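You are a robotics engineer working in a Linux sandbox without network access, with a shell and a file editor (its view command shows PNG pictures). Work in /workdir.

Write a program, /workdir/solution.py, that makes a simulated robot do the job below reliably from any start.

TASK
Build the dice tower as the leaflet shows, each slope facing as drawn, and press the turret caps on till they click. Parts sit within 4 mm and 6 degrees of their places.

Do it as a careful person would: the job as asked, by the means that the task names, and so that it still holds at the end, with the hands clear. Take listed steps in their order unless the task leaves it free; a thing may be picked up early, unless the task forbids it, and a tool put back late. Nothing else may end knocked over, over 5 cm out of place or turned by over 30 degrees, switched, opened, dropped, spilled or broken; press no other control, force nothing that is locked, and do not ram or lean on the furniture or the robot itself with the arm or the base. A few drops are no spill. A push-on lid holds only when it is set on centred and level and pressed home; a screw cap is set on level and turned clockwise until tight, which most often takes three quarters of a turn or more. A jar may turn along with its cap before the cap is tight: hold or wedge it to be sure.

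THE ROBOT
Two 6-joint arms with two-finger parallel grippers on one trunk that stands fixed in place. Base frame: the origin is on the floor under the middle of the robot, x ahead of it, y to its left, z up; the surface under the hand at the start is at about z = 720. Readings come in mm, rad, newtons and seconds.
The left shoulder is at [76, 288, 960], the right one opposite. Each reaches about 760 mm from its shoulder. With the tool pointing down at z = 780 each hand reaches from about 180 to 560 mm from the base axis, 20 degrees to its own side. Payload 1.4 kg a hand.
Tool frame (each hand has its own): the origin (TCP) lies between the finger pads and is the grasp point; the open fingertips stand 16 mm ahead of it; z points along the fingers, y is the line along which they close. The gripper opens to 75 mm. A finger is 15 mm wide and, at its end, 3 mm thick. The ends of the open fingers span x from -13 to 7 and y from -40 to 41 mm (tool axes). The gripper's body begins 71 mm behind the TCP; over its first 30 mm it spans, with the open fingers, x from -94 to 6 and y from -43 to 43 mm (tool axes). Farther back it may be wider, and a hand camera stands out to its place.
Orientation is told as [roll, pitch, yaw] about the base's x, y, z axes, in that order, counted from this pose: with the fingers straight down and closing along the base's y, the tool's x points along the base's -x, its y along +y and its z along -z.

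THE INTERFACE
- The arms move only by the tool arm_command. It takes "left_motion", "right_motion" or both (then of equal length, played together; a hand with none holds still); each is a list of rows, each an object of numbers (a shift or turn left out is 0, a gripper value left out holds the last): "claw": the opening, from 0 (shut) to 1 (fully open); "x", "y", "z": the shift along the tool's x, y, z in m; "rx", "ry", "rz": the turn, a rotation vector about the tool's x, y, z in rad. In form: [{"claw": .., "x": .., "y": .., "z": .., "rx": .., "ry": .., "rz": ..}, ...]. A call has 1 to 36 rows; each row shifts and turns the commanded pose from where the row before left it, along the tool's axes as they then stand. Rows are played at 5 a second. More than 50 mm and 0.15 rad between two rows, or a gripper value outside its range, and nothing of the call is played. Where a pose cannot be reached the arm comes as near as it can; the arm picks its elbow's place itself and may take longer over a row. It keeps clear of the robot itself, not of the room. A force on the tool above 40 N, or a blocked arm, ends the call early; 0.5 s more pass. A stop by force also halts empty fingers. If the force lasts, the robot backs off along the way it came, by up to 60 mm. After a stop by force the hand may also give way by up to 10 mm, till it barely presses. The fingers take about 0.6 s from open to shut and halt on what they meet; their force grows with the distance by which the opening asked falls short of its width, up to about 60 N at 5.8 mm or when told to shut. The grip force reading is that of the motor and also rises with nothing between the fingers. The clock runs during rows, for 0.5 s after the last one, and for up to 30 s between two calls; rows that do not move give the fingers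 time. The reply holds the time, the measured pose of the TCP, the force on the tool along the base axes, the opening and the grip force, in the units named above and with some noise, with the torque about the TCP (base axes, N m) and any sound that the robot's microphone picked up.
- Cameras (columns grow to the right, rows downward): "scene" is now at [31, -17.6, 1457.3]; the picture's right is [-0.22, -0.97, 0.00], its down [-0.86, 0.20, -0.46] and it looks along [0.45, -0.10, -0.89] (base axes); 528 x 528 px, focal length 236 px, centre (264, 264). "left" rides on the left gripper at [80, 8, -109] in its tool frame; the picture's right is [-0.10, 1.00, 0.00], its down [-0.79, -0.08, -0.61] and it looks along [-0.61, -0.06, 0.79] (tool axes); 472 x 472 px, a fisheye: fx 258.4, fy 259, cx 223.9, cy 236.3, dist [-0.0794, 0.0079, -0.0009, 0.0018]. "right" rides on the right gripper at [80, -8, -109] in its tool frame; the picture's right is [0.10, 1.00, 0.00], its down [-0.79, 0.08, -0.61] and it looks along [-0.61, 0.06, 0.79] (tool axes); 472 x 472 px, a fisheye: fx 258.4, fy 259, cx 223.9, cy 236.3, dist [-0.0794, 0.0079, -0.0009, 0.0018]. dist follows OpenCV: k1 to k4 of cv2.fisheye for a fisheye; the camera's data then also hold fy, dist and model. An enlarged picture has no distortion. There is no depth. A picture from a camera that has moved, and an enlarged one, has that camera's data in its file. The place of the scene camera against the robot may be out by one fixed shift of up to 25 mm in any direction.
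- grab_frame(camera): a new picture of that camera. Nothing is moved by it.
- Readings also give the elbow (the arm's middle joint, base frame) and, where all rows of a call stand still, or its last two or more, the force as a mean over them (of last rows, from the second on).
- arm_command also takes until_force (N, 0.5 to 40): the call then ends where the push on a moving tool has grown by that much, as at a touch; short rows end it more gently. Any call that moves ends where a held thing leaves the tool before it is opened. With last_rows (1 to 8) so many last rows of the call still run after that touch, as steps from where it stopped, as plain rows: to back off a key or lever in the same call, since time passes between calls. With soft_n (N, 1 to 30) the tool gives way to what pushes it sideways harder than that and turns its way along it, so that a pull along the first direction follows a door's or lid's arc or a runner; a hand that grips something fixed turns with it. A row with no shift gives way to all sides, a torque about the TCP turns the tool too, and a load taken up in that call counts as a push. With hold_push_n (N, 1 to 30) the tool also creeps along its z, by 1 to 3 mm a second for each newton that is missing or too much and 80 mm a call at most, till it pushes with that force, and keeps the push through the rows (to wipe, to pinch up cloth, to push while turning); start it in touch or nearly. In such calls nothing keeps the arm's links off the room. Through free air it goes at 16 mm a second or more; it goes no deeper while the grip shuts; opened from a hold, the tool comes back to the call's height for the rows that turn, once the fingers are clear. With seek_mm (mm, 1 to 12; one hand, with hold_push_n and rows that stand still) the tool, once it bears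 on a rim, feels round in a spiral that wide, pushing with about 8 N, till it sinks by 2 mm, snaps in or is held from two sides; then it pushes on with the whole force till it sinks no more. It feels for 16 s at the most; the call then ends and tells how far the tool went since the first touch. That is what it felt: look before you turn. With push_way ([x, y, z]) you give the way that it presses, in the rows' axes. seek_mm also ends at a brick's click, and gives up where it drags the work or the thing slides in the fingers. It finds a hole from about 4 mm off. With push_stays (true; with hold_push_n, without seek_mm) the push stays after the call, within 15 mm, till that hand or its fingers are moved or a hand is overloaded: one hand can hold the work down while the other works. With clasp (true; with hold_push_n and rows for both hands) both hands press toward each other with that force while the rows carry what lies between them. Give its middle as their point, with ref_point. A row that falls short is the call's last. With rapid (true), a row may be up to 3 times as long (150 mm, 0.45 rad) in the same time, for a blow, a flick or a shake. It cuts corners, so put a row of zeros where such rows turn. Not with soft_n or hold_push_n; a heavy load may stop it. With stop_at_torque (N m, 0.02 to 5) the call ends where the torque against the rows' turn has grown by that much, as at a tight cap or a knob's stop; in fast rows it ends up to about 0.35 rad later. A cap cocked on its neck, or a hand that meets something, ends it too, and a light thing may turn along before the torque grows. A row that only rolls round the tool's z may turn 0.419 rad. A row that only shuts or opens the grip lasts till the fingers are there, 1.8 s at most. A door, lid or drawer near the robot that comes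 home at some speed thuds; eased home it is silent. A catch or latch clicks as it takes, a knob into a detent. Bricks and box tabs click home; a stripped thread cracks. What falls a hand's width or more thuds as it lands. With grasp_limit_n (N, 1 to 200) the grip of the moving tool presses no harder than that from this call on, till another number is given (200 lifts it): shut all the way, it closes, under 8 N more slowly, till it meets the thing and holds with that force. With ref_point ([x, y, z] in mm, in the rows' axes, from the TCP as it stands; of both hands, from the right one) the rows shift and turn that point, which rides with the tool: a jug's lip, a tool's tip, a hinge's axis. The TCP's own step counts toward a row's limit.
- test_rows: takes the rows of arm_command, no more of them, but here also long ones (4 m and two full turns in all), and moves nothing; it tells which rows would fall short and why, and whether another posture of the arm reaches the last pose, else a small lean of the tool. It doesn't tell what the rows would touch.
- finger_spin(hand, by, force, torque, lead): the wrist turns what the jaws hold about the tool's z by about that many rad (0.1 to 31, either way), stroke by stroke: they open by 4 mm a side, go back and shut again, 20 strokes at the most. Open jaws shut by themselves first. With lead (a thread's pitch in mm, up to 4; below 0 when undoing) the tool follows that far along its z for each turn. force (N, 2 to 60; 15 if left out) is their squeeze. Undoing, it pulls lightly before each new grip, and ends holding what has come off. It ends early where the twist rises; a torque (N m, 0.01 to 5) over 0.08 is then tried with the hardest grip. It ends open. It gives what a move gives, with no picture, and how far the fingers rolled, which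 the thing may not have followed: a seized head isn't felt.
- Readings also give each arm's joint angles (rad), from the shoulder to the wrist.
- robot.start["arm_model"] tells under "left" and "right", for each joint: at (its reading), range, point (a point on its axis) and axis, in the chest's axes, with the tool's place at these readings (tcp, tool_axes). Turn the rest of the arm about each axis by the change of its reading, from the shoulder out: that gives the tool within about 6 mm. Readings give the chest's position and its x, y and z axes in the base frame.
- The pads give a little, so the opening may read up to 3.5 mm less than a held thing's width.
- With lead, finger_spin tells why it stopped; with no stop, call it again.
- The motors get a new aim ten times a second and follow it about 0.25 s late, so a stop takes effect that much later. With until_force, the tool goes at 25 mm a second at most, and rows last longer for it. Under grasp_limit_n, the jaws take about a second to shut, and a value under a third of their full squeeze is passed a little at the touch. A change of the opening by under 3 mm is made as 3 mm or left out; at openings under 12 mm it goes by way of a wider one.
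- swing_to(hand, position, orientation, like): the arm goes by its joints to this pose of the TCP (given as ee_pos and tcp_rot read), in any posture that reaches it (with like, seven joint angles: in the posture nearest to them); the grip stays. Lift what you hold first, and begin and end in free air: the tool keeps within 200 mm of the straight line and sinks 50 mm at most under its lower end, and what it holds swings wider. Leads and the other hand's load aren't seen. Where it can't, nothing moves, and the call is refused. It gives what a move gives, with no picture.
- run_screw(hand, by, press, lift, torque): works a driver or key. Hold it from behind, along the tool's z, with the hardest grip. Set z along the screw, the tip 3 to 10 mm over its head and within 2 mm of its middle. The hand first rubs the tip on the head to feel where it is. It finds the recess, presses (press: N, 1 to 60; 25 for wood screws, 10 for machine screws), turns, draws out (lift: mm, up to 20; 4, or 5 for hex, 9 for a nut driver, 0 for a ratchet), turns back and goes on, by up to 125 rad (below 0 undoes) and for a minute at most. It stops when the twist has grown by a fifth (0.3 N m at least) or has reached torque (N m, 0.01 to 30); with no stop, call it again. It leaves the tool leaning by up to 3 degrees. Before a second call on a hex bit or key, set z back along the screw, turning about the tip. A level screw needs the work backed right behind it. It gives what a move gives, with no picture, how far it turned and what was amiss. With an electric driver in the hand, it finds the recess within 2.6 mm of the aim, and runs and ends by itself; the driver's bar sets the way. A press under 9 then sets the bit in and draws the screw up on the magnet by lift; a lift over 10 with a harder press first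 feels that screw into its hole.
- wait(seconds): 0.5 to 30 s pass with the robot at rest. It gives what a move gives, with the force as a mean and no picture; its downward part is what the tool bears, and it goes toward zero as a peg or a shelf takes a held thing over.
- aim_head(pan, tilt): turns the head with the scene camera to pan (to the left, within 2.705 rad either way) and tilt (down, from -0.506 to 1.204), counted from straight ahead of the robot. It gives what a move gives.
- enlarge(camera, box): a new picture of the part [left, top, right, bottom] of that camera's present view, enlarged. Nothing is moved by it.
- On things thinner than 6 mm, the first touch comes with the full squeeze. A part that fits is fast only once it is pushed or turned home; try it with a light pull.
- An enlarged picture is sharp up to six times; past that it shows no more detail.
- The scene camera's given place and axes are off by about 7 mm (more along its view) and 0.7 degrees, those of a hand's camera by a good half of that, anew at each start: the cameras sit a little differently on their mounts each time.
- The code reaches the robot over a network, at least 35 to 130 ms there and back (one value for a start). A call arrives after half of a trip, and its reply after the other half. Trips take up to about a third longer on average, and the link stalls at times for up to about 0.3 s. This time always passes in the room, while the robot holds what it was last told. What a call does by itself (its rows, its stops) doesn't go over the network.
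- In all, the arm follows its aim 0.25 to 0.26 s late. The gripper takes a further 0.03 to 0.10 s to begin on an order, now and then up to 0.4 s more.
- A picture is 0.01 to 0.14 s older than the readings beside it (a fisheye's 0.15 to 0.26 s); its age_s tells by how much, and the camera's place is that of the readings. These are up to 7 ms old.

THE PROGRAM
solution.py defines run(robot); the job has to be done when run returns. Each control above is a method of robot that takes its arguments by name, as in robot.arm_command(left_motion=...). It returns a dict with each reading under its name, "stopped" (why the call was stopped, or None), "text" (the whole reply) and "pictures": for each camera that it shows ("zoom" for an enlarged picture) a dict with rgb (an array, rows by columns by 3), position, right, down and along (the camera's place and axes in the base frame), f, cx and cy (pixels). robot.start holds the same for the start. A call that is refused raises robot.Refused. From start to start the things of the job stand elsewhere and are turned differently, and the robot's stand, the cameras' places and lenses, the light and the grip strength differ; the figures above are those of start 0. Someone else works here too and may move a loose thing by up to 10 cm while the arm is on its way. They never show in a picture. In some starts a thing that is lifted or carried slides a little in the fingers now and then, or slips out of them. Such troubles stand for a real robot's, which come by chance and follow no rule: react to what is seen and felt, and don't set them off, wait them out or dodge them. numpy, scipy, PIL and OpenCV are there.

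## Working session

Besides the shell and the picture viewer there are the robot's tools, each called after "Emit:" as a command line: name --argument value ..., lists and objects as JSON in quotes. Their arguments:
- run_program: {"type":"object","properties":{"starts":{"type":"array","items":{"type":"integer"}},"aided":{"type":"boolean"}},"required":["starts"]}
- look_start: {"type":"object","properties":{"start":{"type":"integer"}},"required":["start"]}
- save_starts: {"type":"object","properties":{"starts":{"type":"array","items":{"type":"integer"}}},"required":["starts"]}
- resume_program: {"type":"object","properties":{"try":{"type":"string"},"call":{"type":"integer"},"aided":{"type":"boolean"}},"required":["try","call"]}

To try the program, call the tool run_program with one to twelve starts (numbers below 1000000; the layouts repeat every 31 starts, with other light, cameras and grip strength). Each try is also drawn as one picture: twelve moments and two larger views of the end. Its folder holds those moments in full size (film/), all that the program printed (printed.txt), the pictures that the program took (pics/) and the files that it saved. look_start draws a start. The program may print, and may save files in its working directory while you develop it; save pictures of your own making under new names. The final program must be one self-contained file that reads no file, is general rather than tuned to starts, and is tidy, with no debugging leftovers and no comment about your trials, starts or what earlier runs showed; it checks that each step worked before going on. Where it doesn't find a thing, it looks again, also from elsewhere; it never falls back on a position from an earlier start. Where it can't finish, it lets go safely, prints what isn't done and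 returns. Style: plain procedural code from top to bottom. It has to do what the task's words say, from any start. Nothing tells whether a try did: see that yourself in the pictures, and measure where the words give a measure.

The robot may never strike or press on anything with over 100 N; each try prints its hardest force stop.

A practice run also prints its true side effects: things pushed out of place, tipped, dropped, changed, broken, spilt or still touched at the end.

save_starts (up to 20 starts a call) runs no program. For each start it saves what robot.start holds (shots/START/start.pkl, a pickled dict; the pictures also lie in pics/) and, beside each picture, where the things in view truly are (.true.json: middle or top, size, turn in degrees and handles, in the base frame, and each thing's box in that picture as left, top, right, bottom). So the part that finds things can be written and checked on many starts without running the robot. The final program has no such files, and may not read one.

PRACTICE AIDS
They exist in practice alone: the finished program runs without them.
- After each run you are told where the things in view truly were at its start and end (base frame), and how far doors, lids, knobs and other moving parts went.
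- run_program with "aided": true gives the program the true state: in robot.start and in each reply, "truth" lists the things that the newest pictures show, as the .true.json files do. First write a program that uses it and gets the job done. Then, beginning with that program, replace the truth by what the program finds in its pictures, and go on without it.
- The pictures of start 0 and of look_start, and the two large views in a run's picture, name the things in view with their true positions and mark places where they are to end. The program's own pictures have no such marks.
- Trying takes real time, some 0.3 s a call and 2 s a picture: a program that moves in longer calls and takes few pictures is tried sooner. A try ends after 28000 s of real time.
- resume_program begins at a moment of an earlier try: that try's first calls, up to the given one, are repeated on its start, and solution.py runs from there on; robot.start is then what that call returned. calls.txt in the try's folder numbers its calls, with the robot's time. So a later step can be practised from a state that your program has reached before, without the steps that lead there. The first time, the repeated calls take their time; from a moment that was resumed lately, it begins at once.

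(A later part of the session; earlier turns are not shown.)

View /workdir/v/a.png

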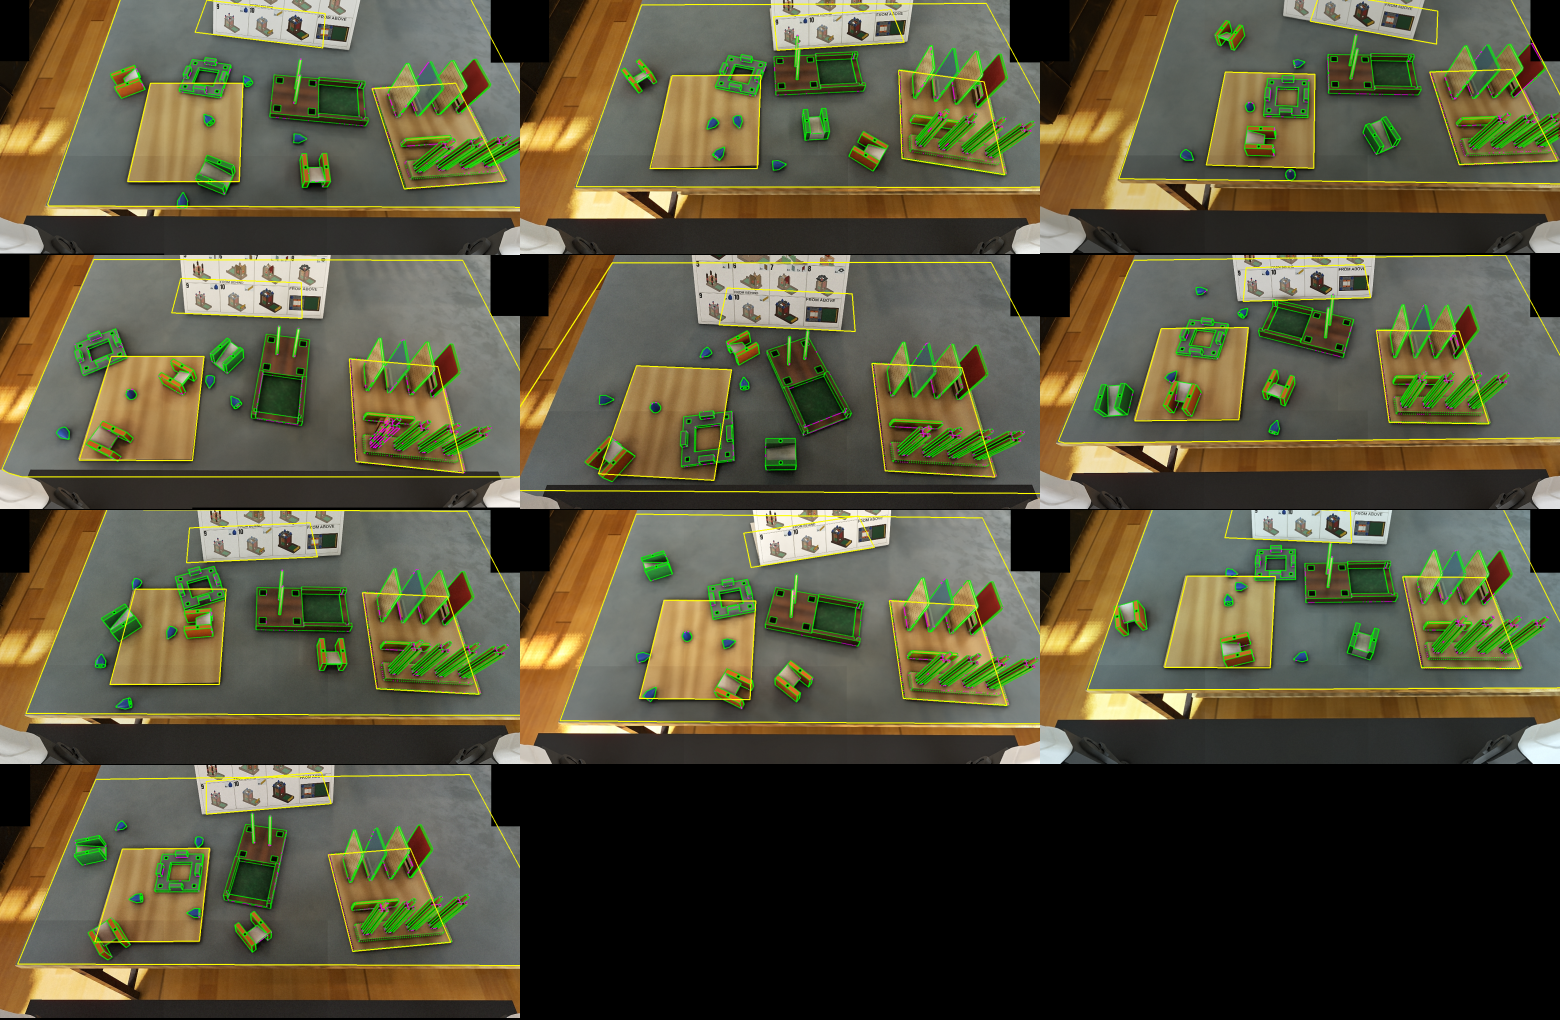

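```bash
cd /workdir && ls -la . src tools dev && wc -l src/*.py && cat src/0_head.py src/1_parts.py
```

```text
.:
total 48
drwxr-xr-x 10 agent agent 4096 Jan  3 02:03 .
drwxr-xr-x 22 root  root  4096 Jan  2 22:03 ..
drwxr-xr-x  3 agent agent 4096 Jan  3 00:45 dev
drwxr-xr-x  2 agent agent 4096 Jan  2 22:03 pics
drwxr-xr-x 28 agent agent 4096 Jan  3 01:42 runs
drwxr-xr-x 22 agent agent 4096 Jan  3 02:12 shots
-rw-r--r--  1 agent agent 2953 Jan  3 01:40 solution.py
drwxr-xr-x  2 agent agent 4096 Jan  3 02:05 src
drwxr-xr-x  3 agent agent 4096 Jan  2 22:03 start0
drwxr-xr-x  2 agent agent 4096 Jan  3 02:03 tools
drwxr-xr-x  2 agent agent 4096 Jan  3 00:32 v

dev:
total 32
drwxr-xr-x  3 agent agent  4096 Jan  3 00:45 .
drwxr-xr-x 10 agent agent  4096 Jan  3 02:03 ..
drwxr-xr-x  2 agent agent  4096 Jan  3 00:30 __pycache__
-rw-r--r--  1 agent agent  3037 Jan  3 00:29 ex.py
-rw-r--r--  1 agent agent  2123 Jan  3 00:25 kin.py
-rw-r--r--  1 agent agent 12086 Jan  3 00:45 vis.py

src:
total 48
drwxr-xr-x  2 agent agent  4096 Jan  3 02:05 .
drwxr-xr-x 10 agent agent  4096 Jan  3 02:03 ..
-rw-r--r--  1 agent agent  2185 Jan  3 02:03 0_head.py
-rw-r--r--  1 agent agent  8677 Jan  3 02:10 1_parts.py
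-rw-r--r--  1 agent agent 11007 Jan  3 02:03 2_vision.py
-rw-r--r--  1 agent agent 12273 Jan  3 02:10 3_find.py

tools:
total 56
drwxr-xr-x  2 agent agent 4096 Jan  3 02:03 .
drwxr-xr-x 10 agent agent 4096 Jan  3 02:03 ..
-rw-r--r--  1 agent agent  324 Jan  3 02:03 build.py
-rw-r--r--  1 agent agent  551 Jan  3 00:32 lg.py
-rw-r--r--  1 agent agent 1218 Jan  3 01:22 m1.py
-rw-r--r--  1 agent agent 1452 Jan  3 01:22 m2.py
-rw-r--r--  1 agent agent 1421 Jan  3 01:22 m3.py
-rw-r--r--  1 agent agent 3843 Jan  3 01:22 m4.py
-rw-r--r--  1 agent agent 2480 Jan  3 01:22 m5.py
-rw-r--r--  1 agent agent 1566 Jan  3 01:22 m6.py
-rw-r--r--  1 agent agent 2046 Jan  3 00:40 meas.py
-rw-r--r--  1 agent agent  864 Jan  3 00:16 mont.py
-rw-r--r--  1 agent agent 1939 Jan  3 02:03 sol.py
-rw-r--r--  1 agent agent 1293 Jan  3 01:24 top.py
   85 src/0_head.py
  165 src/1_parts.py
  211 src/2_vision.py
  227 src/3_find.py
  688 total
"""Builds the dice tower of the leaflet.

Every part is found by fitting its edge model to the pictures. The base is set down where both
arms reach it well. Each part is then taken, lined up over its place under the eyes of both hand
cameras, lowered and checked. Lengths are in mm, angles in rad, and poses are 4 x 4 matrices.
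"""
from itertools import product
from types import SimpleNamespace as Record

import cv2
import numpy as np
from scipy.optimize import least_squares
from scipy.spatial import ConvexHull
from scipy.spatial.transform import Rotation

TABLE = 720.0
BOARD = 8.0
X, Y, Z = 0, 1, 2
UP = np.array([0.0, 0.0, 1.0])
SIGNS = (-1, 1)

world = Record()


class Trouble(Exception):
    """A step did not work as it should."""


# ---------------------------------------------------------------- poses

def shift(x=0.0, y=0.0, z=0.0):
    T = np.eye(4)
    T[:3, 3] = x, y, z
    return T


def turn(axis, angle):
    """A turn about one axis; an array of angles gives an array of poses."""
    T = np.tile(np.eye(4), np.shape(angle) + (1, 1))
    i, j = (axis + 1) % 3, (axis + 2) % 3
    T[..., i, i] = T[..., j, j] = np.cos(angle)
    T[..., j, i] = np.sin(angle)
    T[..., i, j] = -np.sin(angle)
    return T


def inverse(T):
    out = T.copy()
    out[..., :3, :3] = np.swapaxes(T[..., :3, :3], -1, -2)
    out[..., :3, 3] = -np.einsum("...ij,...j->...i", out[..., :3, :3], T[..., :3, 3])
    return out


def moved(T, points):
    points = np.asarray(points, float)
    if points.ndim == 1:
        return T[..., :3, :3] @ points + T[..., :3, 3]
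    return points @ np.swapaxes(T[..., :3, :3], -1, -2) + T[..., None, :3, 3]


def from_step(step):
    """The pose of six numbers: a shift and a rotation vector."""
    T = shift(*step[:3])
    T[:3, :3] = Rotation.from_rotvec(step[3:]).as_matrix()
    return T


def to_step(T):
    return np.r_[T[:3, 3], Rotation.from_matrix(T[:3, :3]).as_rotvec()]


def length(v):
    return np.linalg.norm(v, axis=-1)


def unit(v):
    return v / (length(v)[..., None] + 1e-12)


def heading(T):
    return np.arctan2(T[1, 0], T[0, 0])


def spins(count, axis=Z):
    return turn(axis, np.arange(count) * 2 * np.pi / count)


# ---------------------------------------------------------------- models of the parts

def solid(points, paint=None):
    """A convex piece: its planes, its edges with the normals on both sides, and spots on its faces."""
    points = np.array(points, float)
    hull = ConvexHull(points)
    normals = hull.equations[:, :3]
    lines = [(points[corners[k - 1]], points[corners[k - 2]], normals[i], normals[j])
             for i, (corners, near) in enumerate(zip(hull.simplices, hull.neighbors))
             for k, j in enumerate(near) if j > i and normals[i] @ normals[j] < 0.9999]
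    planes = hull.equations[np.unique(hull.equations.round(4) + 0.0, axis=0, return_index=True)[1]]
    corners = points[hull.simplices]
    areas = length(np.cross(corners[:, 1] - corners[:, 0], corners[:, 2] - corners[:, 0]))
    dice = np.random.default_rng(0)
    faces = dice.choice(len(areas), int(hull.area / 16) + 1, p=areas / areas.sum())
    spots = np.einsum("ni,nij->nj", dice.dirichlet((1, 1, 1), len(faces)), corners[faces])
    return Record(planes=planes, points=points, lines=lines, spots=spots, normals=normals[faces], paint=paint)


def block(xs, ys, zs, paint=None):
    return solid(list(product(xs, ys, zs)), paint)


def prism(profile, ys, paint):
    return solid([(x, y, z) for x, z in profile for y in ys], paint)


def rod(x, y, profile, paint=None):
    return solid([(x + r * np.cos(a), y + r * np.sin(a), z)
                  for r, z in profile for a in np.arange(24) * np.pi / 12], paint)


def outline(points, side=1):
    """The rim of a hole or patch in a level face that looks up (side 1) or down (-1)."""
    points = np.array(points, float)
    return Record(planes=None, lines=[(a, b, side * UP, side * UP) for a, b in zip(points, np.roll(points, -1, 0))])


def square(x, y, z, half, side=1):
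    return outline([(x + a * half, y + b * half, z) for a, b in ((-1, -1), (1, -1), (1, 1), (-1, 1))], side)


def circle(x, y, z, radius, side=1):
    return outline([(x + radius * np.cos(a), y + radius * np.sin(a), z) for a in np.arange(16) * np.pi / 8], side)


def inside(solids, points):
    hit = np.zeros(len(points), bool)
    for piece in solids:
        hit |= (points @ piece.planes[:, :3].T + piece.planes[:, 3]).max(1) < 0
    return hit


def model(pieces, spacing=2.0):
    """Joins pieces: points along the edges that show, spots on the outer faces, and boxes to keep clear of."""
    solids = [piece for piece in pieces if piece.planes is not None]
    rows = []
    for piece in pieces:
        for a, b, left, right in piece.lines:
            count = max(1, round(length(b - a) / spacing))
            rows += [np.r_[a + (b - a) * (k + 0.5) / count, unit(b - a), left, right] for k in range(count)]
    edges, along, left, right = np.split(np.array(rows), 4, axis=1)
    bend = (left * right).sum(1)
    filled = sum(inside(solids, edges + 0.1 * (i * left + j * right)) for i, j in ((1, 1), (1, -1), (-1, 1)))
    keep = (bend > 0.9999) | (filled % 2 == 0) | (bend > 0.3) & ~inside(solids, edges + 0.1 * (left + right))
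    spots = np.vstack([piece.spots for piece in solids])
    normals = np.vstack([piece.normals for piece in solids])
    paints = np.concatenate([[piece.paint] * len(piece.spots) for piece in solids])
    outer = np.random.default_rng(0).permutation(np.flatnonzero(~inside(solids, spots + 0.1 * normals)))
    corners = np.vstack([piece.points for piece in solids])
    return Record(solids=solids, edges=edges[keep], along=along[keep], left=left[keep], right=right[keep],
                  smooth=((bend > 0.8) & (bend < 0.9999))[keep],
                  spots=spots[outer], normals=normals[outer], paints=paints[outer],
                  corners=corners, middle=(corners.min(0) + corners.max(0)) / 2,
                  radius=length(np.ptp(corners, axis=0)) / 2,
                  boxes=np.array([(piece.points.min(0), piece.points.max(0)) for piece in solids]))


def base_model():
    pieces = [block((-62, 62), (-62, 62), (0, 20), "brown"), block((62, 170), (-52, 52), (0, 6.4), "felt"),
              block((170, 186), (-52, 52), (0, 6), "brown")]
    for s in SIGNS:
        pieces += [block((62, 170.7), (s * 52, s * 62), (0, 26.8), "brown"),
                   block((170.7, 178), (s * 57.5, s * 62), (0, 26.8), "brown"),
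                   block((178, 186), (s * 52, s * 62), (0, 26.8), "brown"),
                   rod(0, s * 23.5, [(3, 20), (3, 140), (1.3, 144)], "dowel"),
                   square(45, s * 45, 20, 9.3), square(-45, s * 45, 20, 9.3)]
    return model(pieces, 3.0)


def slope_model(paint, profile):
    pieces = [prism(profile, (-18, 18), "pale")]
    for s in SIGNS:
        pieces += [block((-33, 33), (s * 18, s * 29), (0, 44), paint),
                   circle(0, s * 23.5, 44, 3.65), circle(0, s * 23.5, 0, 3.65, -1)]
    return model(pieces)


def post_model():
    pieces = [block((-9, 9), (-9, 9), (0, 14), "wood"), block((-4.5, 4.5), (-4.5, 4.5), (14, 147), "wood"),
              rod(0, 0, [(4, 147), (4, 167), (3, 171)], "wood")]
    for a, b in product(SIGNS, SIGNS):
        pieces.append(solid([(a * x, b * y, z) for z, groove in ((14, 2.55), (144, 2.55), (147, 3.55))
                             for x in (groove, 9) for y in (groove, 9)], "wood"))
    return model(pieces)


def plate_model(paint, half, thick, height, foot=(3, 6), head=(3, 6), notch=(0, 0)):
    """An upright plate with cut corners and perhaps a notch in its lower edge."""
    side = [(half - foot[0], 0), (half, foot[1]), (half, height - head[1]), (half - head[0], height)]
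    ys = (-thick / 2, thick / 2)
    if not notch[0]:
        return model([prism([(s * x, z) for s in SIGNS for x, z in side], ys, paint)])
    legs = [prism([(s * x, z) for x, z in side + [(notch[0], height), (notch[0], 0)]], ys, paint) for s in SIGNS]
    return model(legs + [block((-notch[0], notch[0]), ys, (notch[1], height), paint)])


def crown_model():
    pieces = [square(a * 45, b * 45, z, 4.8, side) for a, b in product(SIGNS, SIGNS) for z, side in ((10, 1), (0, -1))]
    for s in SIGNS:
        pieces += [block((-58, 58), (s * 30, s * 58), (0, 10), "grey"), block((s * 30, s * 58), (-30, 30), (0, 10), "grey"),
                   block((-16, 16), (s * 46, s * 58), (10, 26), "grey"), block((s * 46, s * 58), (-16, 16), (10, 26), "grey")]
    return model(pieces)


def cap_model():
    return model([rod(0, 0, [(11, 0), (11, 13), (1.3, 30.5)], "blue"), circle(0, 0, 0, 4.1, -1)], 1.5)


def rack_model(stock):
    pieces = [block((-40, 240), (-120, 120), (0, BOARD), "board"), block((-20, 20), (-102.5, 102.5), (BOARD, 22), "board")]
    return model(pieces + [solid(moved(pose, piece.points), piece.paint)
                           for kind, pose in stock for piece in KINDS[kind].model.solids], 5.0)


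def kind_of(shape, paint, folds=1, rests=(), lookalikes=()):
    """folds: how many turns about its z look the same; rests: how it may lie other than upright;
    lookalikes: turns about its middle that leave its outline much the same."""
    about = shift(*shape.middle)
    return Record(model=shape, paint=paint, folds=folds, rests=[np.eye(4), *rests],
                  lookalikes=[about @ flip @ inverse(about) for flip in lookalikes])


OVER, BACKWARD, FLAT, PRONE = turn(X, np.pi), turn(Z, np.pi), turn(X, np.pi / 2), turn(Y, np.pi / 2)
TUMBLED, FLIPS = [OVER, FLAT, inverse(FLAT), PRONE, inverse(PRONE)], [BACKWARD, OVER, BACKWARD @ OVER]
KINDS = dict(
    base=kind_of(base_model(), "brown"),
    ramp=kind_of(slope_model("green", [(-33, 0), (-33, 36), (33, 1), (33, 0)]), "green", 1, TUMBLED, FLIPS),
    chute=kind_of(slope_model("orange", [(-33, 43.5), (8, 20), (5.5, 15.7), (-33, 37.8)]), "orange", 1, TUMBLED, FLIPS),
    post=kind_of(post_model(), "wood", 4, [PRONE], [OVER]),
    wall=kind_of(plate_model("brick", 40, 4, 133), "brick", 2, [FLAT]),
    window=kind_of(plate_model("glass", 40, 4, 133), "glass", 2, [FLAT]),
    gate=kind_of(plate_model("red", 40, 4, 133, notch=(24, 36)), "red", 2, [FLAT], [OVER]),
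    crown=kind_of(crown_model(), "grey", 4, [OVER]),
    cap=kind_of(cap_model(), "blue", 24, [PRONE, turn(Y, 2.08)]),
    fence=kind_of(plate_model("yellow", 56.5, 6, 34, (3, 4), (3, 4)), "yellow", 2, [FLAT]))

PANELS = ("wall", "window", "gate")
STOCK = ([("post", shift(0, y, BOARD)) for y in (82.5, 27.5, -27.5, -82.5)]
         + [("wall", shift(180, y, BOARD)) for y in (82.5, 27.5, -27.5, -82.5)]
         + [("fence", shift(65, 42.5, BOARD) @ turn(Z, np.pi / 2))])
KINDS.update(rack=kind_of(rack_model([]), "board"), full_rack=kind_of(rack_model(STOCK), "board"),
             leaflet=kind_of(model([block((0, 160), (-200, 200), (0, 250), "pale")], 50), "pale"))
```

```bash
cd /workdir && cat src/2_vision.py src/3_find.py
```

```text
# ---------------------------------------------------------------- fitting models to pictures

def link(pose, mm=0.0, degrees=0.0):
    """A pose that a fit may change, with its doubt along and about its own axes."""
    return Record(pose=pose.copy(), doubt=np.r_[np.ones(3) * mm, np.radians(np.ones(3) * degrees)])


def hinge(pose, point, mm, degrees):
    """A chain for a pose that is in doubt about a given point, in the axes that the pose is given in."""
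    return [link(shift(*point), mm, degrees), link(shift(*-np.asarray(point)) @ pose)]


def chained(chain):
    T = np.eye(4)
    for part in chain:
        T = T @ part.pose
    return T


def body(shape, chain):
    return Record(model=shape, chain=chain)


def camera_pose(picture):
    u, _, v = np.linalg.svd(np.array([picture["right"], picture["down"], picture["along"]]).T)
    T = shift(*picture["position"])
    T[:3, :3] = u @ v
    return T


def as_view(picture, chain):
    light = cv2.GaussianBlur(picture["rgb"].astype(np.float32) ** 1.5 / 16, (0, 0), 0.7)
    return Record(rgb=picture["rgb"], light=light, chain=chain, far=None, f=picture["f"],
                  centre=np.array([picture["cx"], picture["cy"]]) - 0.5, size=np.array(light.shape[1::-1]))


def pixels(view, points):
    """Where points, given in the camera's frame, lie in an enlarged picture."""
    return view.centre + view.f * points[..., :2] / np.maximum(points[..., 2:], 1e-3)


def hidden(solids, eyes, points):
    """Which of the points have one of the solids between them and the eye."""
    hit = np.zeros(len(points), bool)
    reach, ray = length(eyes - points), unit(eyes - points)
    for piece in solids:
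        middle = piece.points.mean(0)
        radius = length(piece.points - middle).max()
        ahead = ((middle - points) * ray).sum(1)
        i = np.flatnonzero(~hit & (length(middle - points) ** 2 - ahead ** 2 < radius ** 2) & (ahead > -radius))
        if len(i):
            rate = ray[i] @ piece.planes[:, :3].T
            t = -(points[i] @ piece.planes[:, :3].T + piece.planes[:, 3] + 0.15) / np.where(np.abs(rate) < 1e-9, 1e-9, rate)
            enter, leave = np.where(rate <= -1e-9, t, 0).max(1), np.where(rate > -1e-9, t, 1e9).min(1)
            hit[i] = np.maximum(enter, 0) < np.minimum(leave, reach[i])
    return hit


def facing_edges(shape, eyes):
    ray = unit(eyes[..., None, :] - shape.edges)
    left, right = (ray * shape.left).sum(-1), (ray * shape.right).sum(-1)
    across = np.abs((ray * shape.along).sum(-1)) < 0.985
    return np.where(shape.smooth, left * right < 0, np.maximum(left, right) > 0.02) & across


def in_sight(view, thing, points, i, screens):
    """Those of the thing's points, numbered i, that lie in the picture with nothing in front of them."""
    pose, camera = chained(thing.chain), chained(view.chain)
    u = pixels(view, moved(inverse(camera) @ pose, points[i]))
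    i = i[((u > 4) & (u < view.size - 5)).all(1)]
    for screen in screens:
        if len(i):
            into = inverse(chained(screen.chain))
            i = i[~hidden(screen.model.solids, moved(into, camera[:3, 3]), moved(into @ pose, points[i]))]
    return i


def seen_edges(view, thing, screens):
    eye = moved(inverse(chained(thing.chain)), chained(view.chain)[:3, 3])
    return in_sight(view, thing, thing.model.edges, np.flatnonzero(facing_edges(thing.model, eye)), screens)


def trace(view, thing, i):
    """Edge points in the picture: pixels, normals, places before the camera, and pixels along the normal per mm."""
    into = inverse(chained(view.chain)) @ chained(thing.chain)
    places = moved(into, thing.model.edges[i])
    u = pixels(view, places)
    slope = np.stack([pixels(view, places + 0.01 * axis) - u for axis in np.eye(3)], -1) * 100
    way = unit(np.einsum("nij,nj->ni", slope, thing.model.along[i] @ into[:3, :3].T))
    normal = np.c_[-way[:, 1], way[:, 0]]
    return u, normal, places, np.einsum("nij,ni->nj", slope, normal)


def nearest_edge(view, u, normal, reach):
    """How many pixels along its normal each point is from a step in colour, and how strong that is."""
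    offsets = np.arange(-2 * reach - 1, 2 * reach + 2) * 0.5
    strip = 0
    for aside in (-1.5, 0, 1.5):
        p = ((u + aside * normal[:, ::-1] * (1, -1))[:, None] + normal[:, None] * offsets[:, None]).astype(np.float32)
        strip = strip + cv2.remap(view.light, p[..., 0], p[..., 1], cv2.INTER_LINEAR, borderMode=cv2.BORDER_REPLICATE)
    step = length((strip[:, 2:] - strip[:, :-2]) / (strip.mean(1, keepdims=True) + 60))
    peak = (step[:, 1:-1] >= step[:, :-2]) & (step[:, 1:-1] > step[:, 2:])
    k = np.argmax(peak * np.sqrt(np.minimum(step[:, 1:-1], 0.25)) * np.exp(-(offsets[2:-2] / reach) ** 2), axis=1)
    row = np.arange(len(u))
    a, b, c = step[row, k], step[row, k + 1], step[row, k + 2]
    return offsets[k + 2] + 0.25 * np.clip((a - c) / np.minimum(a - 2 * b + c, -1e-6), -1, 1), b * peak[row, k]


def fit(views, bodies, screens=(), reaches=(6, 4, 3, 3, 2, 2)):
    """Moves all links in doubt till model edges lie on picture edges, and notes on each body how well they do."""
    chains = [item.chain for item in [*views, *bodies]]
    links = list({id(part): part for chain in chains for part in chain if part.doubt.any()}.values())
    column = {id(part): 6 * k for k, part in enumerate(links)}
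    first = [inverse(part.pose) for part in links]
    prior = np.concatenate([1 / np.maximum(part.doubt, 1e-5) ** 2 for part in links])
    for thing in bodies:
        thing.agree, thing.count = 0.0, 0
    for number, reach in enumerate(reaches):
        if number in (0, len(reaches) // 2):
            pairs = [(view, k, seen_edges(view, thing, [*bodies, *screens])) for view in views for k, thing in enumerate(bodies)]
        found = []
        for view, k, i in pairs:
            if len(i):
                u, normal, places, gain = trace(view, bodies[k], i)
                camera = chained(view.chain)
                places, gain, rows = moved(camera, places), gain @ camera[:3, :3].T, np.zeros((len(i), len(prior)))
                for sign, chain in ((1, bodies[k].chain), (-1, view.chain)):
                    for depth, part in enumerate(chain):
                        if id(part) in column:
                            frame = chained(chain[:depth + 1])
                            local, at = gain @ frame[:3, :3], column[id(part)]
                            rows[:, at:at + 6] += sign * np.c_[local, np.cross(moved(inverse(frame), places), local)]
                found.append((rows, *nearest_edge(view, u, normal, reach), np.full(len(i), k)))
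        if not found:
            return
        rows, miss, strength, owner = map(np.concatenate, zip(*found))
        used = np.concatenate([to_step(before @ part.pose) for before, part in zip(first, links)])
        change = np.zeros(len(prior))
        for width in (0.6, 0.35, 0.25):
            weight = np.clip((strength - 0.015) / 0.08, 0, 1) / (1 + ((miss - rows @ change) / (width * reach)) ** 2) ** 2
            change = np.linalg.solve(rows.T @ (rows * weight[:, None]) + np.diag(prior), rows.T @ (weight * miss) - prior * used)
        for part in links:
            part.pose = part.pose @ from_step(change[column[id(part)]:][:6])
    good = (np.abs(miss - rows @ change) < 0.9) & (strength > 0.03)
    for k, thing in enumerate(bodies):
        thing.count = (owner == k).sum()
        thing.agree = good[owner == k].sum() / max(thing.count, 1)


def edge_distances(view):
    """For each of eight directions, how far (in quarter pixels) every pixel is from an edge that runs that way."""
    if view.far is None:
        level = cv2.GaussianBlur(np.log(view.light + 20), (0, 0), 0.7)
        gx, gy = cv2.Sobel(level, cv2.CV_32F, 1, 0), cv2.Sobel(level, cv2.CV_32F, 0, 1)
        xx, xy, yy = (np.einsum("ijk,ijk->ij", a, b) for a, b in ((gx, gx), (gx, gy), (gy, gy)))
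        way, size = 0.5 * np.arctan2(2 * xy, xx - yy), 125 * np.sqrt(xx + yy)
        edge = cv2.Canny((size * np.cos(way)).astype(np.int16), (size * np.sin(way)).astype(np.int16), 25, 45, L2gradient=True)
        rows, columns = np.nonzero(edge)
        view.far = np.empty((8, *edge.shape), np.uint8)
        for k in range(8):
            near, free = np.cos(2 * way[rows, columns] - k * np.pi / 4) > 0.8, np.ones_like(edge)
            free[rows[near], columns[near]] = 0
            view.far[k] = np.minimum(cv2.distanceTransform(free, cv2.DIST_L2, 3) * 4, 255)
    return view.far


def direction_number(normal):
    return np.round(np.arctan2(normal[..., 1], normal[..., 0]) * 8 / np.pi).astype(int) % 8


def edge_worth(width):
    return (1 / (1 + (np.arange(256) / 4 / width) ** 2)).astype(np.float32)


def search(views, bodies, loose, screens=(), count=3000):
    """Moves one link, anywhere within its doubt, to where the most model edges lie near picture edges."""
    dice, found = np.random.default_rng(0), []
    for (number, view), thing in product(enumerate(views), bodies):
        on_body, on_view = ([part is loose for part in item.chain] for item in (thing, view))
        i = seen_edges(view, thing, [*bodies, *screens]) if any(on_body) != any(on_view) else []
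        if len(i):
            sign, chain = (1, thing.chain[:on_body.index(True) + 1]) if any(on_body) else (-1, view.chain[:on_view.index(True) + 1])
            u, normal, places, _ = trace(view, thing, i)
            into = inverse(chained(view.chain)) @ chained(chain)
            local = moved(inverse(into), places)
            motions = [*np.eye(3), *(np.cross(axis, local) for axis in np.eye(3))]
            slope = np.stack([pixels(view, moved(into, local + sign * 1e-4 * motion)) - u for motion in motions], -1) * 1e4
            found.append((u, slope * loose.doubt, direction_number(normal), np.full(len(i), number)))
    if not found:
        return
    u, slope, direction, owner = map(np.concatenate, zip(*found))
    some = dice.permutation(len(u))[:240]
    u, slope, direction, owner = u[some], slope[some], direction[some], owner[some]

    def score(trials, width):
        total = 0
        for number, view in enumerate(views):
            i = owner == number
            p = (slope[i] @ trials.T + u[i, :, None] + 0.5).astype(np.int32).clip(0, view.size[:, None] - 1)
            total = total + edge_worth(width)[edge_distances(view)[direction[i, None], p[:, 1], p[:, 0]]].sum(0)
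        return total / len(u) - 0.004 * (trials ** 2).sum(1)

    gain = np.einsum("nij,nik->jk", slope, slope) / len(u)
    trials = np.vstack([np.zeros(6), dice.normal(size=(count, 6))])
    for width in np.geomspace(max(np.sqrt(np.trace(gain)) / 5, 2), 1.2, 6):
        best = trials[np.argsort(-score(trials, width))[:count // 30]]
        jitter = np.linalg.cholesky(np.linalg.inv(gain / (0.6 * width) ** 2 + 6 * np.eye(6)))
        trials = np.vstack([best, np.repeat(best, 14, 0) + dice.normal(size=(14 * len(best), 6)) @ jitter.T])
    loose.pose = loose.pose @ from_step(trials[score(trials, 1.2).argmax()] * loose.doubt)


# ---------------------------------------------------------------- finding things on the table

# Redness, yellowness and log brightness of each paint, and how far the first two may stray.
PAINTS = dict(brown=(0.15, 0.10, -0.6, 0.05), felt=(-0.17, 0.18, -0.8, 0.05), dowel=(0.05, 0.10, 0.5, 0.04),
              green=(-0.28, 0.29, -0.6, 0.08), pale=(0.02, 0.05, 0.3, 0.045), orange=(0.32, 0.18, -0.2, 0.06),
              wood=(0.22, 0.15, -0.6, 0.07), brick=(0.08, 0.13, 0.25, 0.04), red=(0.45, 0.06, -0.6, 0.07),
              glass=(-0.05, 0.02, 0.05, 0.05), grey=(-0.01, 0.01, -0.15, 0.035), yellow=(0.14, 0.30, -0.2, 0.06),
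              blue=(-0.09, -0.24, -0.2, 0.09), table=(-0.01, 0.02, 0.0, 0.03), board=(0.09, 0.13, 0.3, 0.04),
              paper=(0.0, 0.01, 0.7, 0.03))
PAINT_NUMBER = {name: k for k, name in enumerate(PAINTS)}


def paint_likeness():
    """For each paint, how like it every one of 32 x 32 x 32 colours is."""
    r, g, b = (np.indices((32, 32, 32)).reshape(3, -1) * 8 + 9) / 94
    total = r + g + b
    return np.array([np.exp(-0.5 * (((r - g) / total - red) ** 2 + ((g - b) / total - yellow) ** 2) / stray ** 2
                            - 0.5 * ((np.log(total / 3) - bright) / 0.9) ** 2)
                     for red, yellow, bright, stray in PAINTS.values()], np.float32)


LIKENESS = paint_likeness()


def colour_numbers(rgb):
    levels = rgb.astype(np.uint16) >> 3
    return levels[..., 0] << 10 | levels[..., 1] << 5 | levels[..., 2]


def likeness(view, points, paints):
    """How like the given paints the picture is where it shows these points of the room."""
    u = np.round(pixels(view, moved(inverse(chained(view.chain)), points))).astype(int).clip(0, view.size - 1)
    return LIKENESS[paints, colour_numbers(view.rgb[u[..., 1], u[..., 0]])]


def paint_numbers(names):
    return np.array([PAINT_NUMBER[name] for name in names], int)


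def colour_match(views, thing, screens):
    """How well the faces of a fitted body have the colours that they should, from 0 to 1."""
    shape, pose, found = thing.model, chained(thing.chain), []
    for view in views:
        eye = moved(inverse(pose), chained(view.chain)[:3, 3])
        i = np.flatnonzero((unit(eye - shape.spots[:900]) * shape.normals[:900]).sum(1) > 0.15)
        i = in_sight(view, thing, shape.spots, i, [thing, *screens])
        found += list(likeness(view, moved(pose, shape.spots[i]), paint_numbers(shape.paints[i])))
    return np.mean(np.minimum(np.array(found) * 2, 1)) if found else 0.0


def map_table(view):
    """Notes the outlines of the table and of the boards on it, and where the leaflet stands."""
    grid = np.stack(np.meshgrid(np.arange(170, 900, 4), np.arange(-700, 700, 4), [TABLE + 4], indexing="ij"), -1)[:, :, 0]
    u = np.round(pixels(view, moved(inverse(chained(view.chain)), grid))).astype(int).clip(0, view.size - 1)
    bright = view.rgb[u[..., 1], u[..., 0]].mean(-1)
    grey, wooden = (likeness(view, grid, PAINT_NUMBER[name]) for name in ("table", "board"))
    bright /= np.median(bright[grey > 0.3])

    def patches(mask, least):
        mask = cv2.morphologyEx(mask.astype(np.uint8), cv2.MORPH_OPEN, np.ones((3, 3), np.uint8))
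        _, labels, stats, _ = cv2.connectedComponentsWithStats(mask, connectivity=4)
        return [grid[labels == k][:, :2].astype(np.float32) for k in np.flatnonzero(stats[:, 4] > least) if k]

    world.table = cv2.convexHull(np.vstack(patches((grey > 0.1) & (bright > 0.68) & (bright < 1.4), 800)))
    world.boards = [moved(rack.pose, list(product((-40, 240), (-120, 120), [0])))[:, :2] for rack in all_of("rack")]
    if world.boards:
        wooden_top = (wooden > 0.3) & (depth_inside(world.table, grid) > 0) & (depth_inside(world.boards[0], grid) < -90)
        world.boards += [cv2.boxPoints(cv2.minAreaRect(patch)) for patch in patches(wooden_top, 800)]
    paper = patches((bright > 1.4) & (likeness(view, grid, PAINT_NUMBER["paper"]) > 0.1) & (grid[..., 0] > 600), 300)
    if paper:
        rim = cv2.convexHull(np.vstack(paper))[:, 0]
        sides = np.roll(rim, -1, 0) - rim
        k = sides[:, 1].argmin()
        pose = shift(*rim[k] + sides[k] / 2, TABLE) @ turn(Z, np.arctan2(sides[k, 0], -sides[k, 1]))
        world.things = [thing for thing in world.things if thing.kind != "leaflet"] + [new_thing("leaflet", pose)]


def new_thing(kind, pose):
    """seat is where a part sits on the base, once it is built in."""
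    return Record(kind=kind, pose=pose, seat=None, failures=0)


def all_of(kind):
    return [thing for thing in world.things if thing.kind == kind]


def depth_inside(polygon, points):
    """How far inside a convex outline the points are; outside it is below zero."""
    sides = ConvexHull(polygon.reshape(-1, 2)).equations
    return -(points[..., :2] @ sides[:, :2].T + sides[:, 2]).max(-1)


def ground(points):
    on_board = np.zeros(np.shape(points)[:-1], bool)
    for board in world.boards:
        on_board |= depth_inside(board, points) > 0
    return TABLE + BOARD * on_board


def resting(kind, rest):
    """The pose of a part that rests in this way with its middle over the origin."""
    shape = KINDS[kind].model
    x, y, _ = moved(rest, shape.middle)
    return shift(-x, -y, -moved(rest, shape.corners)[:, 2].min()) @ rest


def scan(view, kind, rest, places, step, screens):
    """Tries a resting part at each place with every heading; gives the best score and pose for each place."""
    shape, camera, lying = KINDS[kind].model, chained(view.chain), resting(kind, rest)
    folds = KINDS[kind].folds if abs(rest[2, 2]) > 0.99 else 1
    count = int(np.ceil(6 * length(moved(lying, shape.corners)[:, :2]).max() / step / folds))
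    poses = turn(Z, np.arange(count) * 2 * np.pi / folds / count) @ lying
    centre = places.mean(0)
    eyes = moved(inverse(shift(*centre) @ poses), camera[:3, 3])

    def template(points, facing, most):
        order = np.random.default_rng(0).permutation(len(points))
        i = order[np.argsort(~facing[:, order], axis=1, kind="stable")[:, :most]]
        room = moved(poses, points[i]) + centre
        clear = np.take_along_axis(facing, i, 1).ravel() & ~hidden(shape.solids, eyes.repeat(i.shape[1], 0), points[i].reshape(-1, 3))
        for screen in screens:
            into = inverse(chained(screen.chain))
            clear &= ~hidden(screen.model.solids, moved(into, camera[:3, 3]), moved(into, room.reshape(-1, 3)))
        clear = clear.reshape(i.shape)
        return i, moved(inverse(camera), room).astype(np.float32), (clear / np.maximum(clear.sum(1, keepdims=True), most / 3))

    def lookup(points, offsets):
        p = points[None] + offsets[:, None, None]
        scale = np.float32(view.f) / p[..., 2]
        return [(p[..., k] * scale + np.float32(view.centre[k] + 0.5)).astype(np.int32).clip(0, view.size[k] - 1) for k in (1, 0)]

    i, edges, edge_share = template(shape.edges, facing_edges(shape, eyes), 110)
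    way = pixels(view, edges + shape.along[i] @ np.swapaxes(poses[:, :3, :3], 1, 2) @ camera[:3, :3]) - pixels(view, edges)
    direction = direction_number(way[..., ::-1] * (-1, 1))
    facing = (unit(eyes[:, None] - shape.spots[:300]) * shape.normals[:300]).sum(-1) > 0.15
    j, spots, spot_share = template(shape.spots[:300], facing, 40)
    paints, worth = paint_numbers(shape.paints[:300])[j], edge_worth(0.45 * step * view.f / length(camera[:3, 3] - centre))
    scores = []
    for offsets in np.array_split(((places - centre) @ camera[:3, :3]).astype(np.float32), len(places) * count // 3000 + 1):
        row, column = lookup(edges, offsets)
        lines = (worth[edge_distances(view)[direction, row, column]] * edge_share).sum(-1)
        row, column = lookup(spots, offsets)
        colours = (np.minimum(2 * LIKENESS[paints, colour_numbers(view.rgb[row, column])], 1) * spot_share).sum(-1)
        scores.append(lines * (0.15 + colours))
    scores = np.vstack(scores)
    return scores.max(1), poses[scores.argmax(1)]


def candidates(view, kind, rest, places, step, screens, most):
    """The best separate poses for a resting part among those places that show its paint nearby."""
    shape, lying = KINDS[kind].model, resting(kind, rest)
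    spots = moved(spins(4) @ lying, shape.spots[shape.paints == KINDS[kind].paint][:10]).reshape(-1, 3)
    places = places[(likeness(view, places[:, None] + spots, PAINT_NUMBER[KINDS[kind].paint]) > 0.3).mean(1) > 0.2]
    cells, found = np.floor(places[:, :2] / 130), []
    for cell in np.unique(cells, axis=0):
        some = places[(cells == cell).all(1)]
        scores, poses = scan(view, kind, rest, some, step, screens)
        found += [(scores[k], shift(*some[k]) @ poses[k], some[k]) for k in np.argsort(-scores)[:60]]
    best = []
    for score, pose, place in sorted(found, key=lambda item: -item[0]):
        if len(best) < most and all(length(place - other) > 2.2 * step for _, _, other in best):
            best.append((score, pose, place))
    return [(score, pose) for score, pose, _ in best]


def refine(views, kind, pose, mm, degrees, screens=()):
    """Fits one part near a pose; gives the fitted pose and its quality from 0 to 1."""
    shape = KINDS[kind].model
    part = body(shape, hinge(pose, moved(pose, shape.middle), mm, degrees))
    search(views, [part], part.chain[0], screens)
    fit(views, [part], screens, (4, 3, 2, 2))
    return chained(part.chain), part.agree * min(part.count / 25, 1) * (0.4 + 0.6 * colour_match(views, part, screens))


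def overlap(kind, pose, things):
    """The share of a part that would lie within one of the things."""
    spots = moved(pose, KINDS[kind].model.spots[:150])
    return max([np.mean(box_distances(spots, thing.pose, KINDS[thing.kind].model.boxes) < 1.5) for thing in things], default=0)


def box_distances(points, pose, boxes):
    local = moved(inverse(pose), points)[..., None, :]
    beyond = np.maximum(boxes[:, 0] - local, local - boxes[:, 1])
    return (length(np.maximum(beyond, 0)) + np.minimum(beyond.max(-1), 0)).min(-1)


def as_screens(things):
    return [body(KINDS[thing.kind].model, [link(thing.pose)]) for thing in things if thing.kind != "leaflet"]


def identify(views, kind, pose, mm, degrees, screens=()):
    """Like refine, but also tries the part turned in the ways that look much the same."""
    pose, quality = refine(views, kind, pose, mm, degrees, screens)
    fits = [(pose, quality)] + [refine(views, kind, pose @ flip, 1.5, 1.5, screens) for flip in KINDS[kind].lookalikes]
    return max(fits, key=lambda item: item[1] + 0.06 * (item[0][2, 2] > 0.9))


def find_parts(view, kind, wanted, rests, unsure=2.0):
    """Looks over the whole table for so many parts of a kind, besides the things that are known."""
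    step = np.clip(KINDS[kind].model.radius / 14, 4, 9)
    places = np.stack(np.meshgrid(np.arange(180, 810, step), np.arange(-680, 680, step), [0.0]), -1).reshape(-1, 3)
    places[:, 2] = ground(places)
    places = places[depth_inside(world.table, places) > -15]
    for leaflet in all_of("leaflet"):
        places = places[box_distances(places + UP, leaflet.pose, KINDS["leaflet"].model.boxes) > 0]
    screens, found = as_screens(world.things), []
    tried = [item for rest in rests for item in candidates(view, kind, rest, places, step, screens, 3 * wanted + 2)]
    tried.sort(key=lambda item: -item[0])
    fitted = [identify([view], kind, pose, (0.55 * step, 0.55 * step, unsure), 3, screens)
              for score, pose in tried[:4 * wanted + 2 * len(rests)] if score > 0.5 * tried[0][0]]
    for pose, quality in sorted(fitted, key=lambda item: -item[1]):
        if len(found) < wanted and quality > 0.55 and overlap(kind, pose, world.things + found) < 0.25:
            found.append(new_thing(kind, pose))
    find_parts.log = fitted
    return found


def take_stock(view, rack):
    """Notes the parts that stand in the rack, and tells the panels apart by their colours."""
    for kind, place in STOCK:
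        part, others = new_thing(kind, rack.pose @ place), [new_thing(k, rack.pose @ p) for k, p in STOCK if p is not place]
        if kind in PANELS:
            part.kind = max(PANELS, key=lambda panel: colour_match(
                [view], body(KINDS[panel].model, [link(part.pose)]), as_screens(others)))
        world.things.append(part)
```

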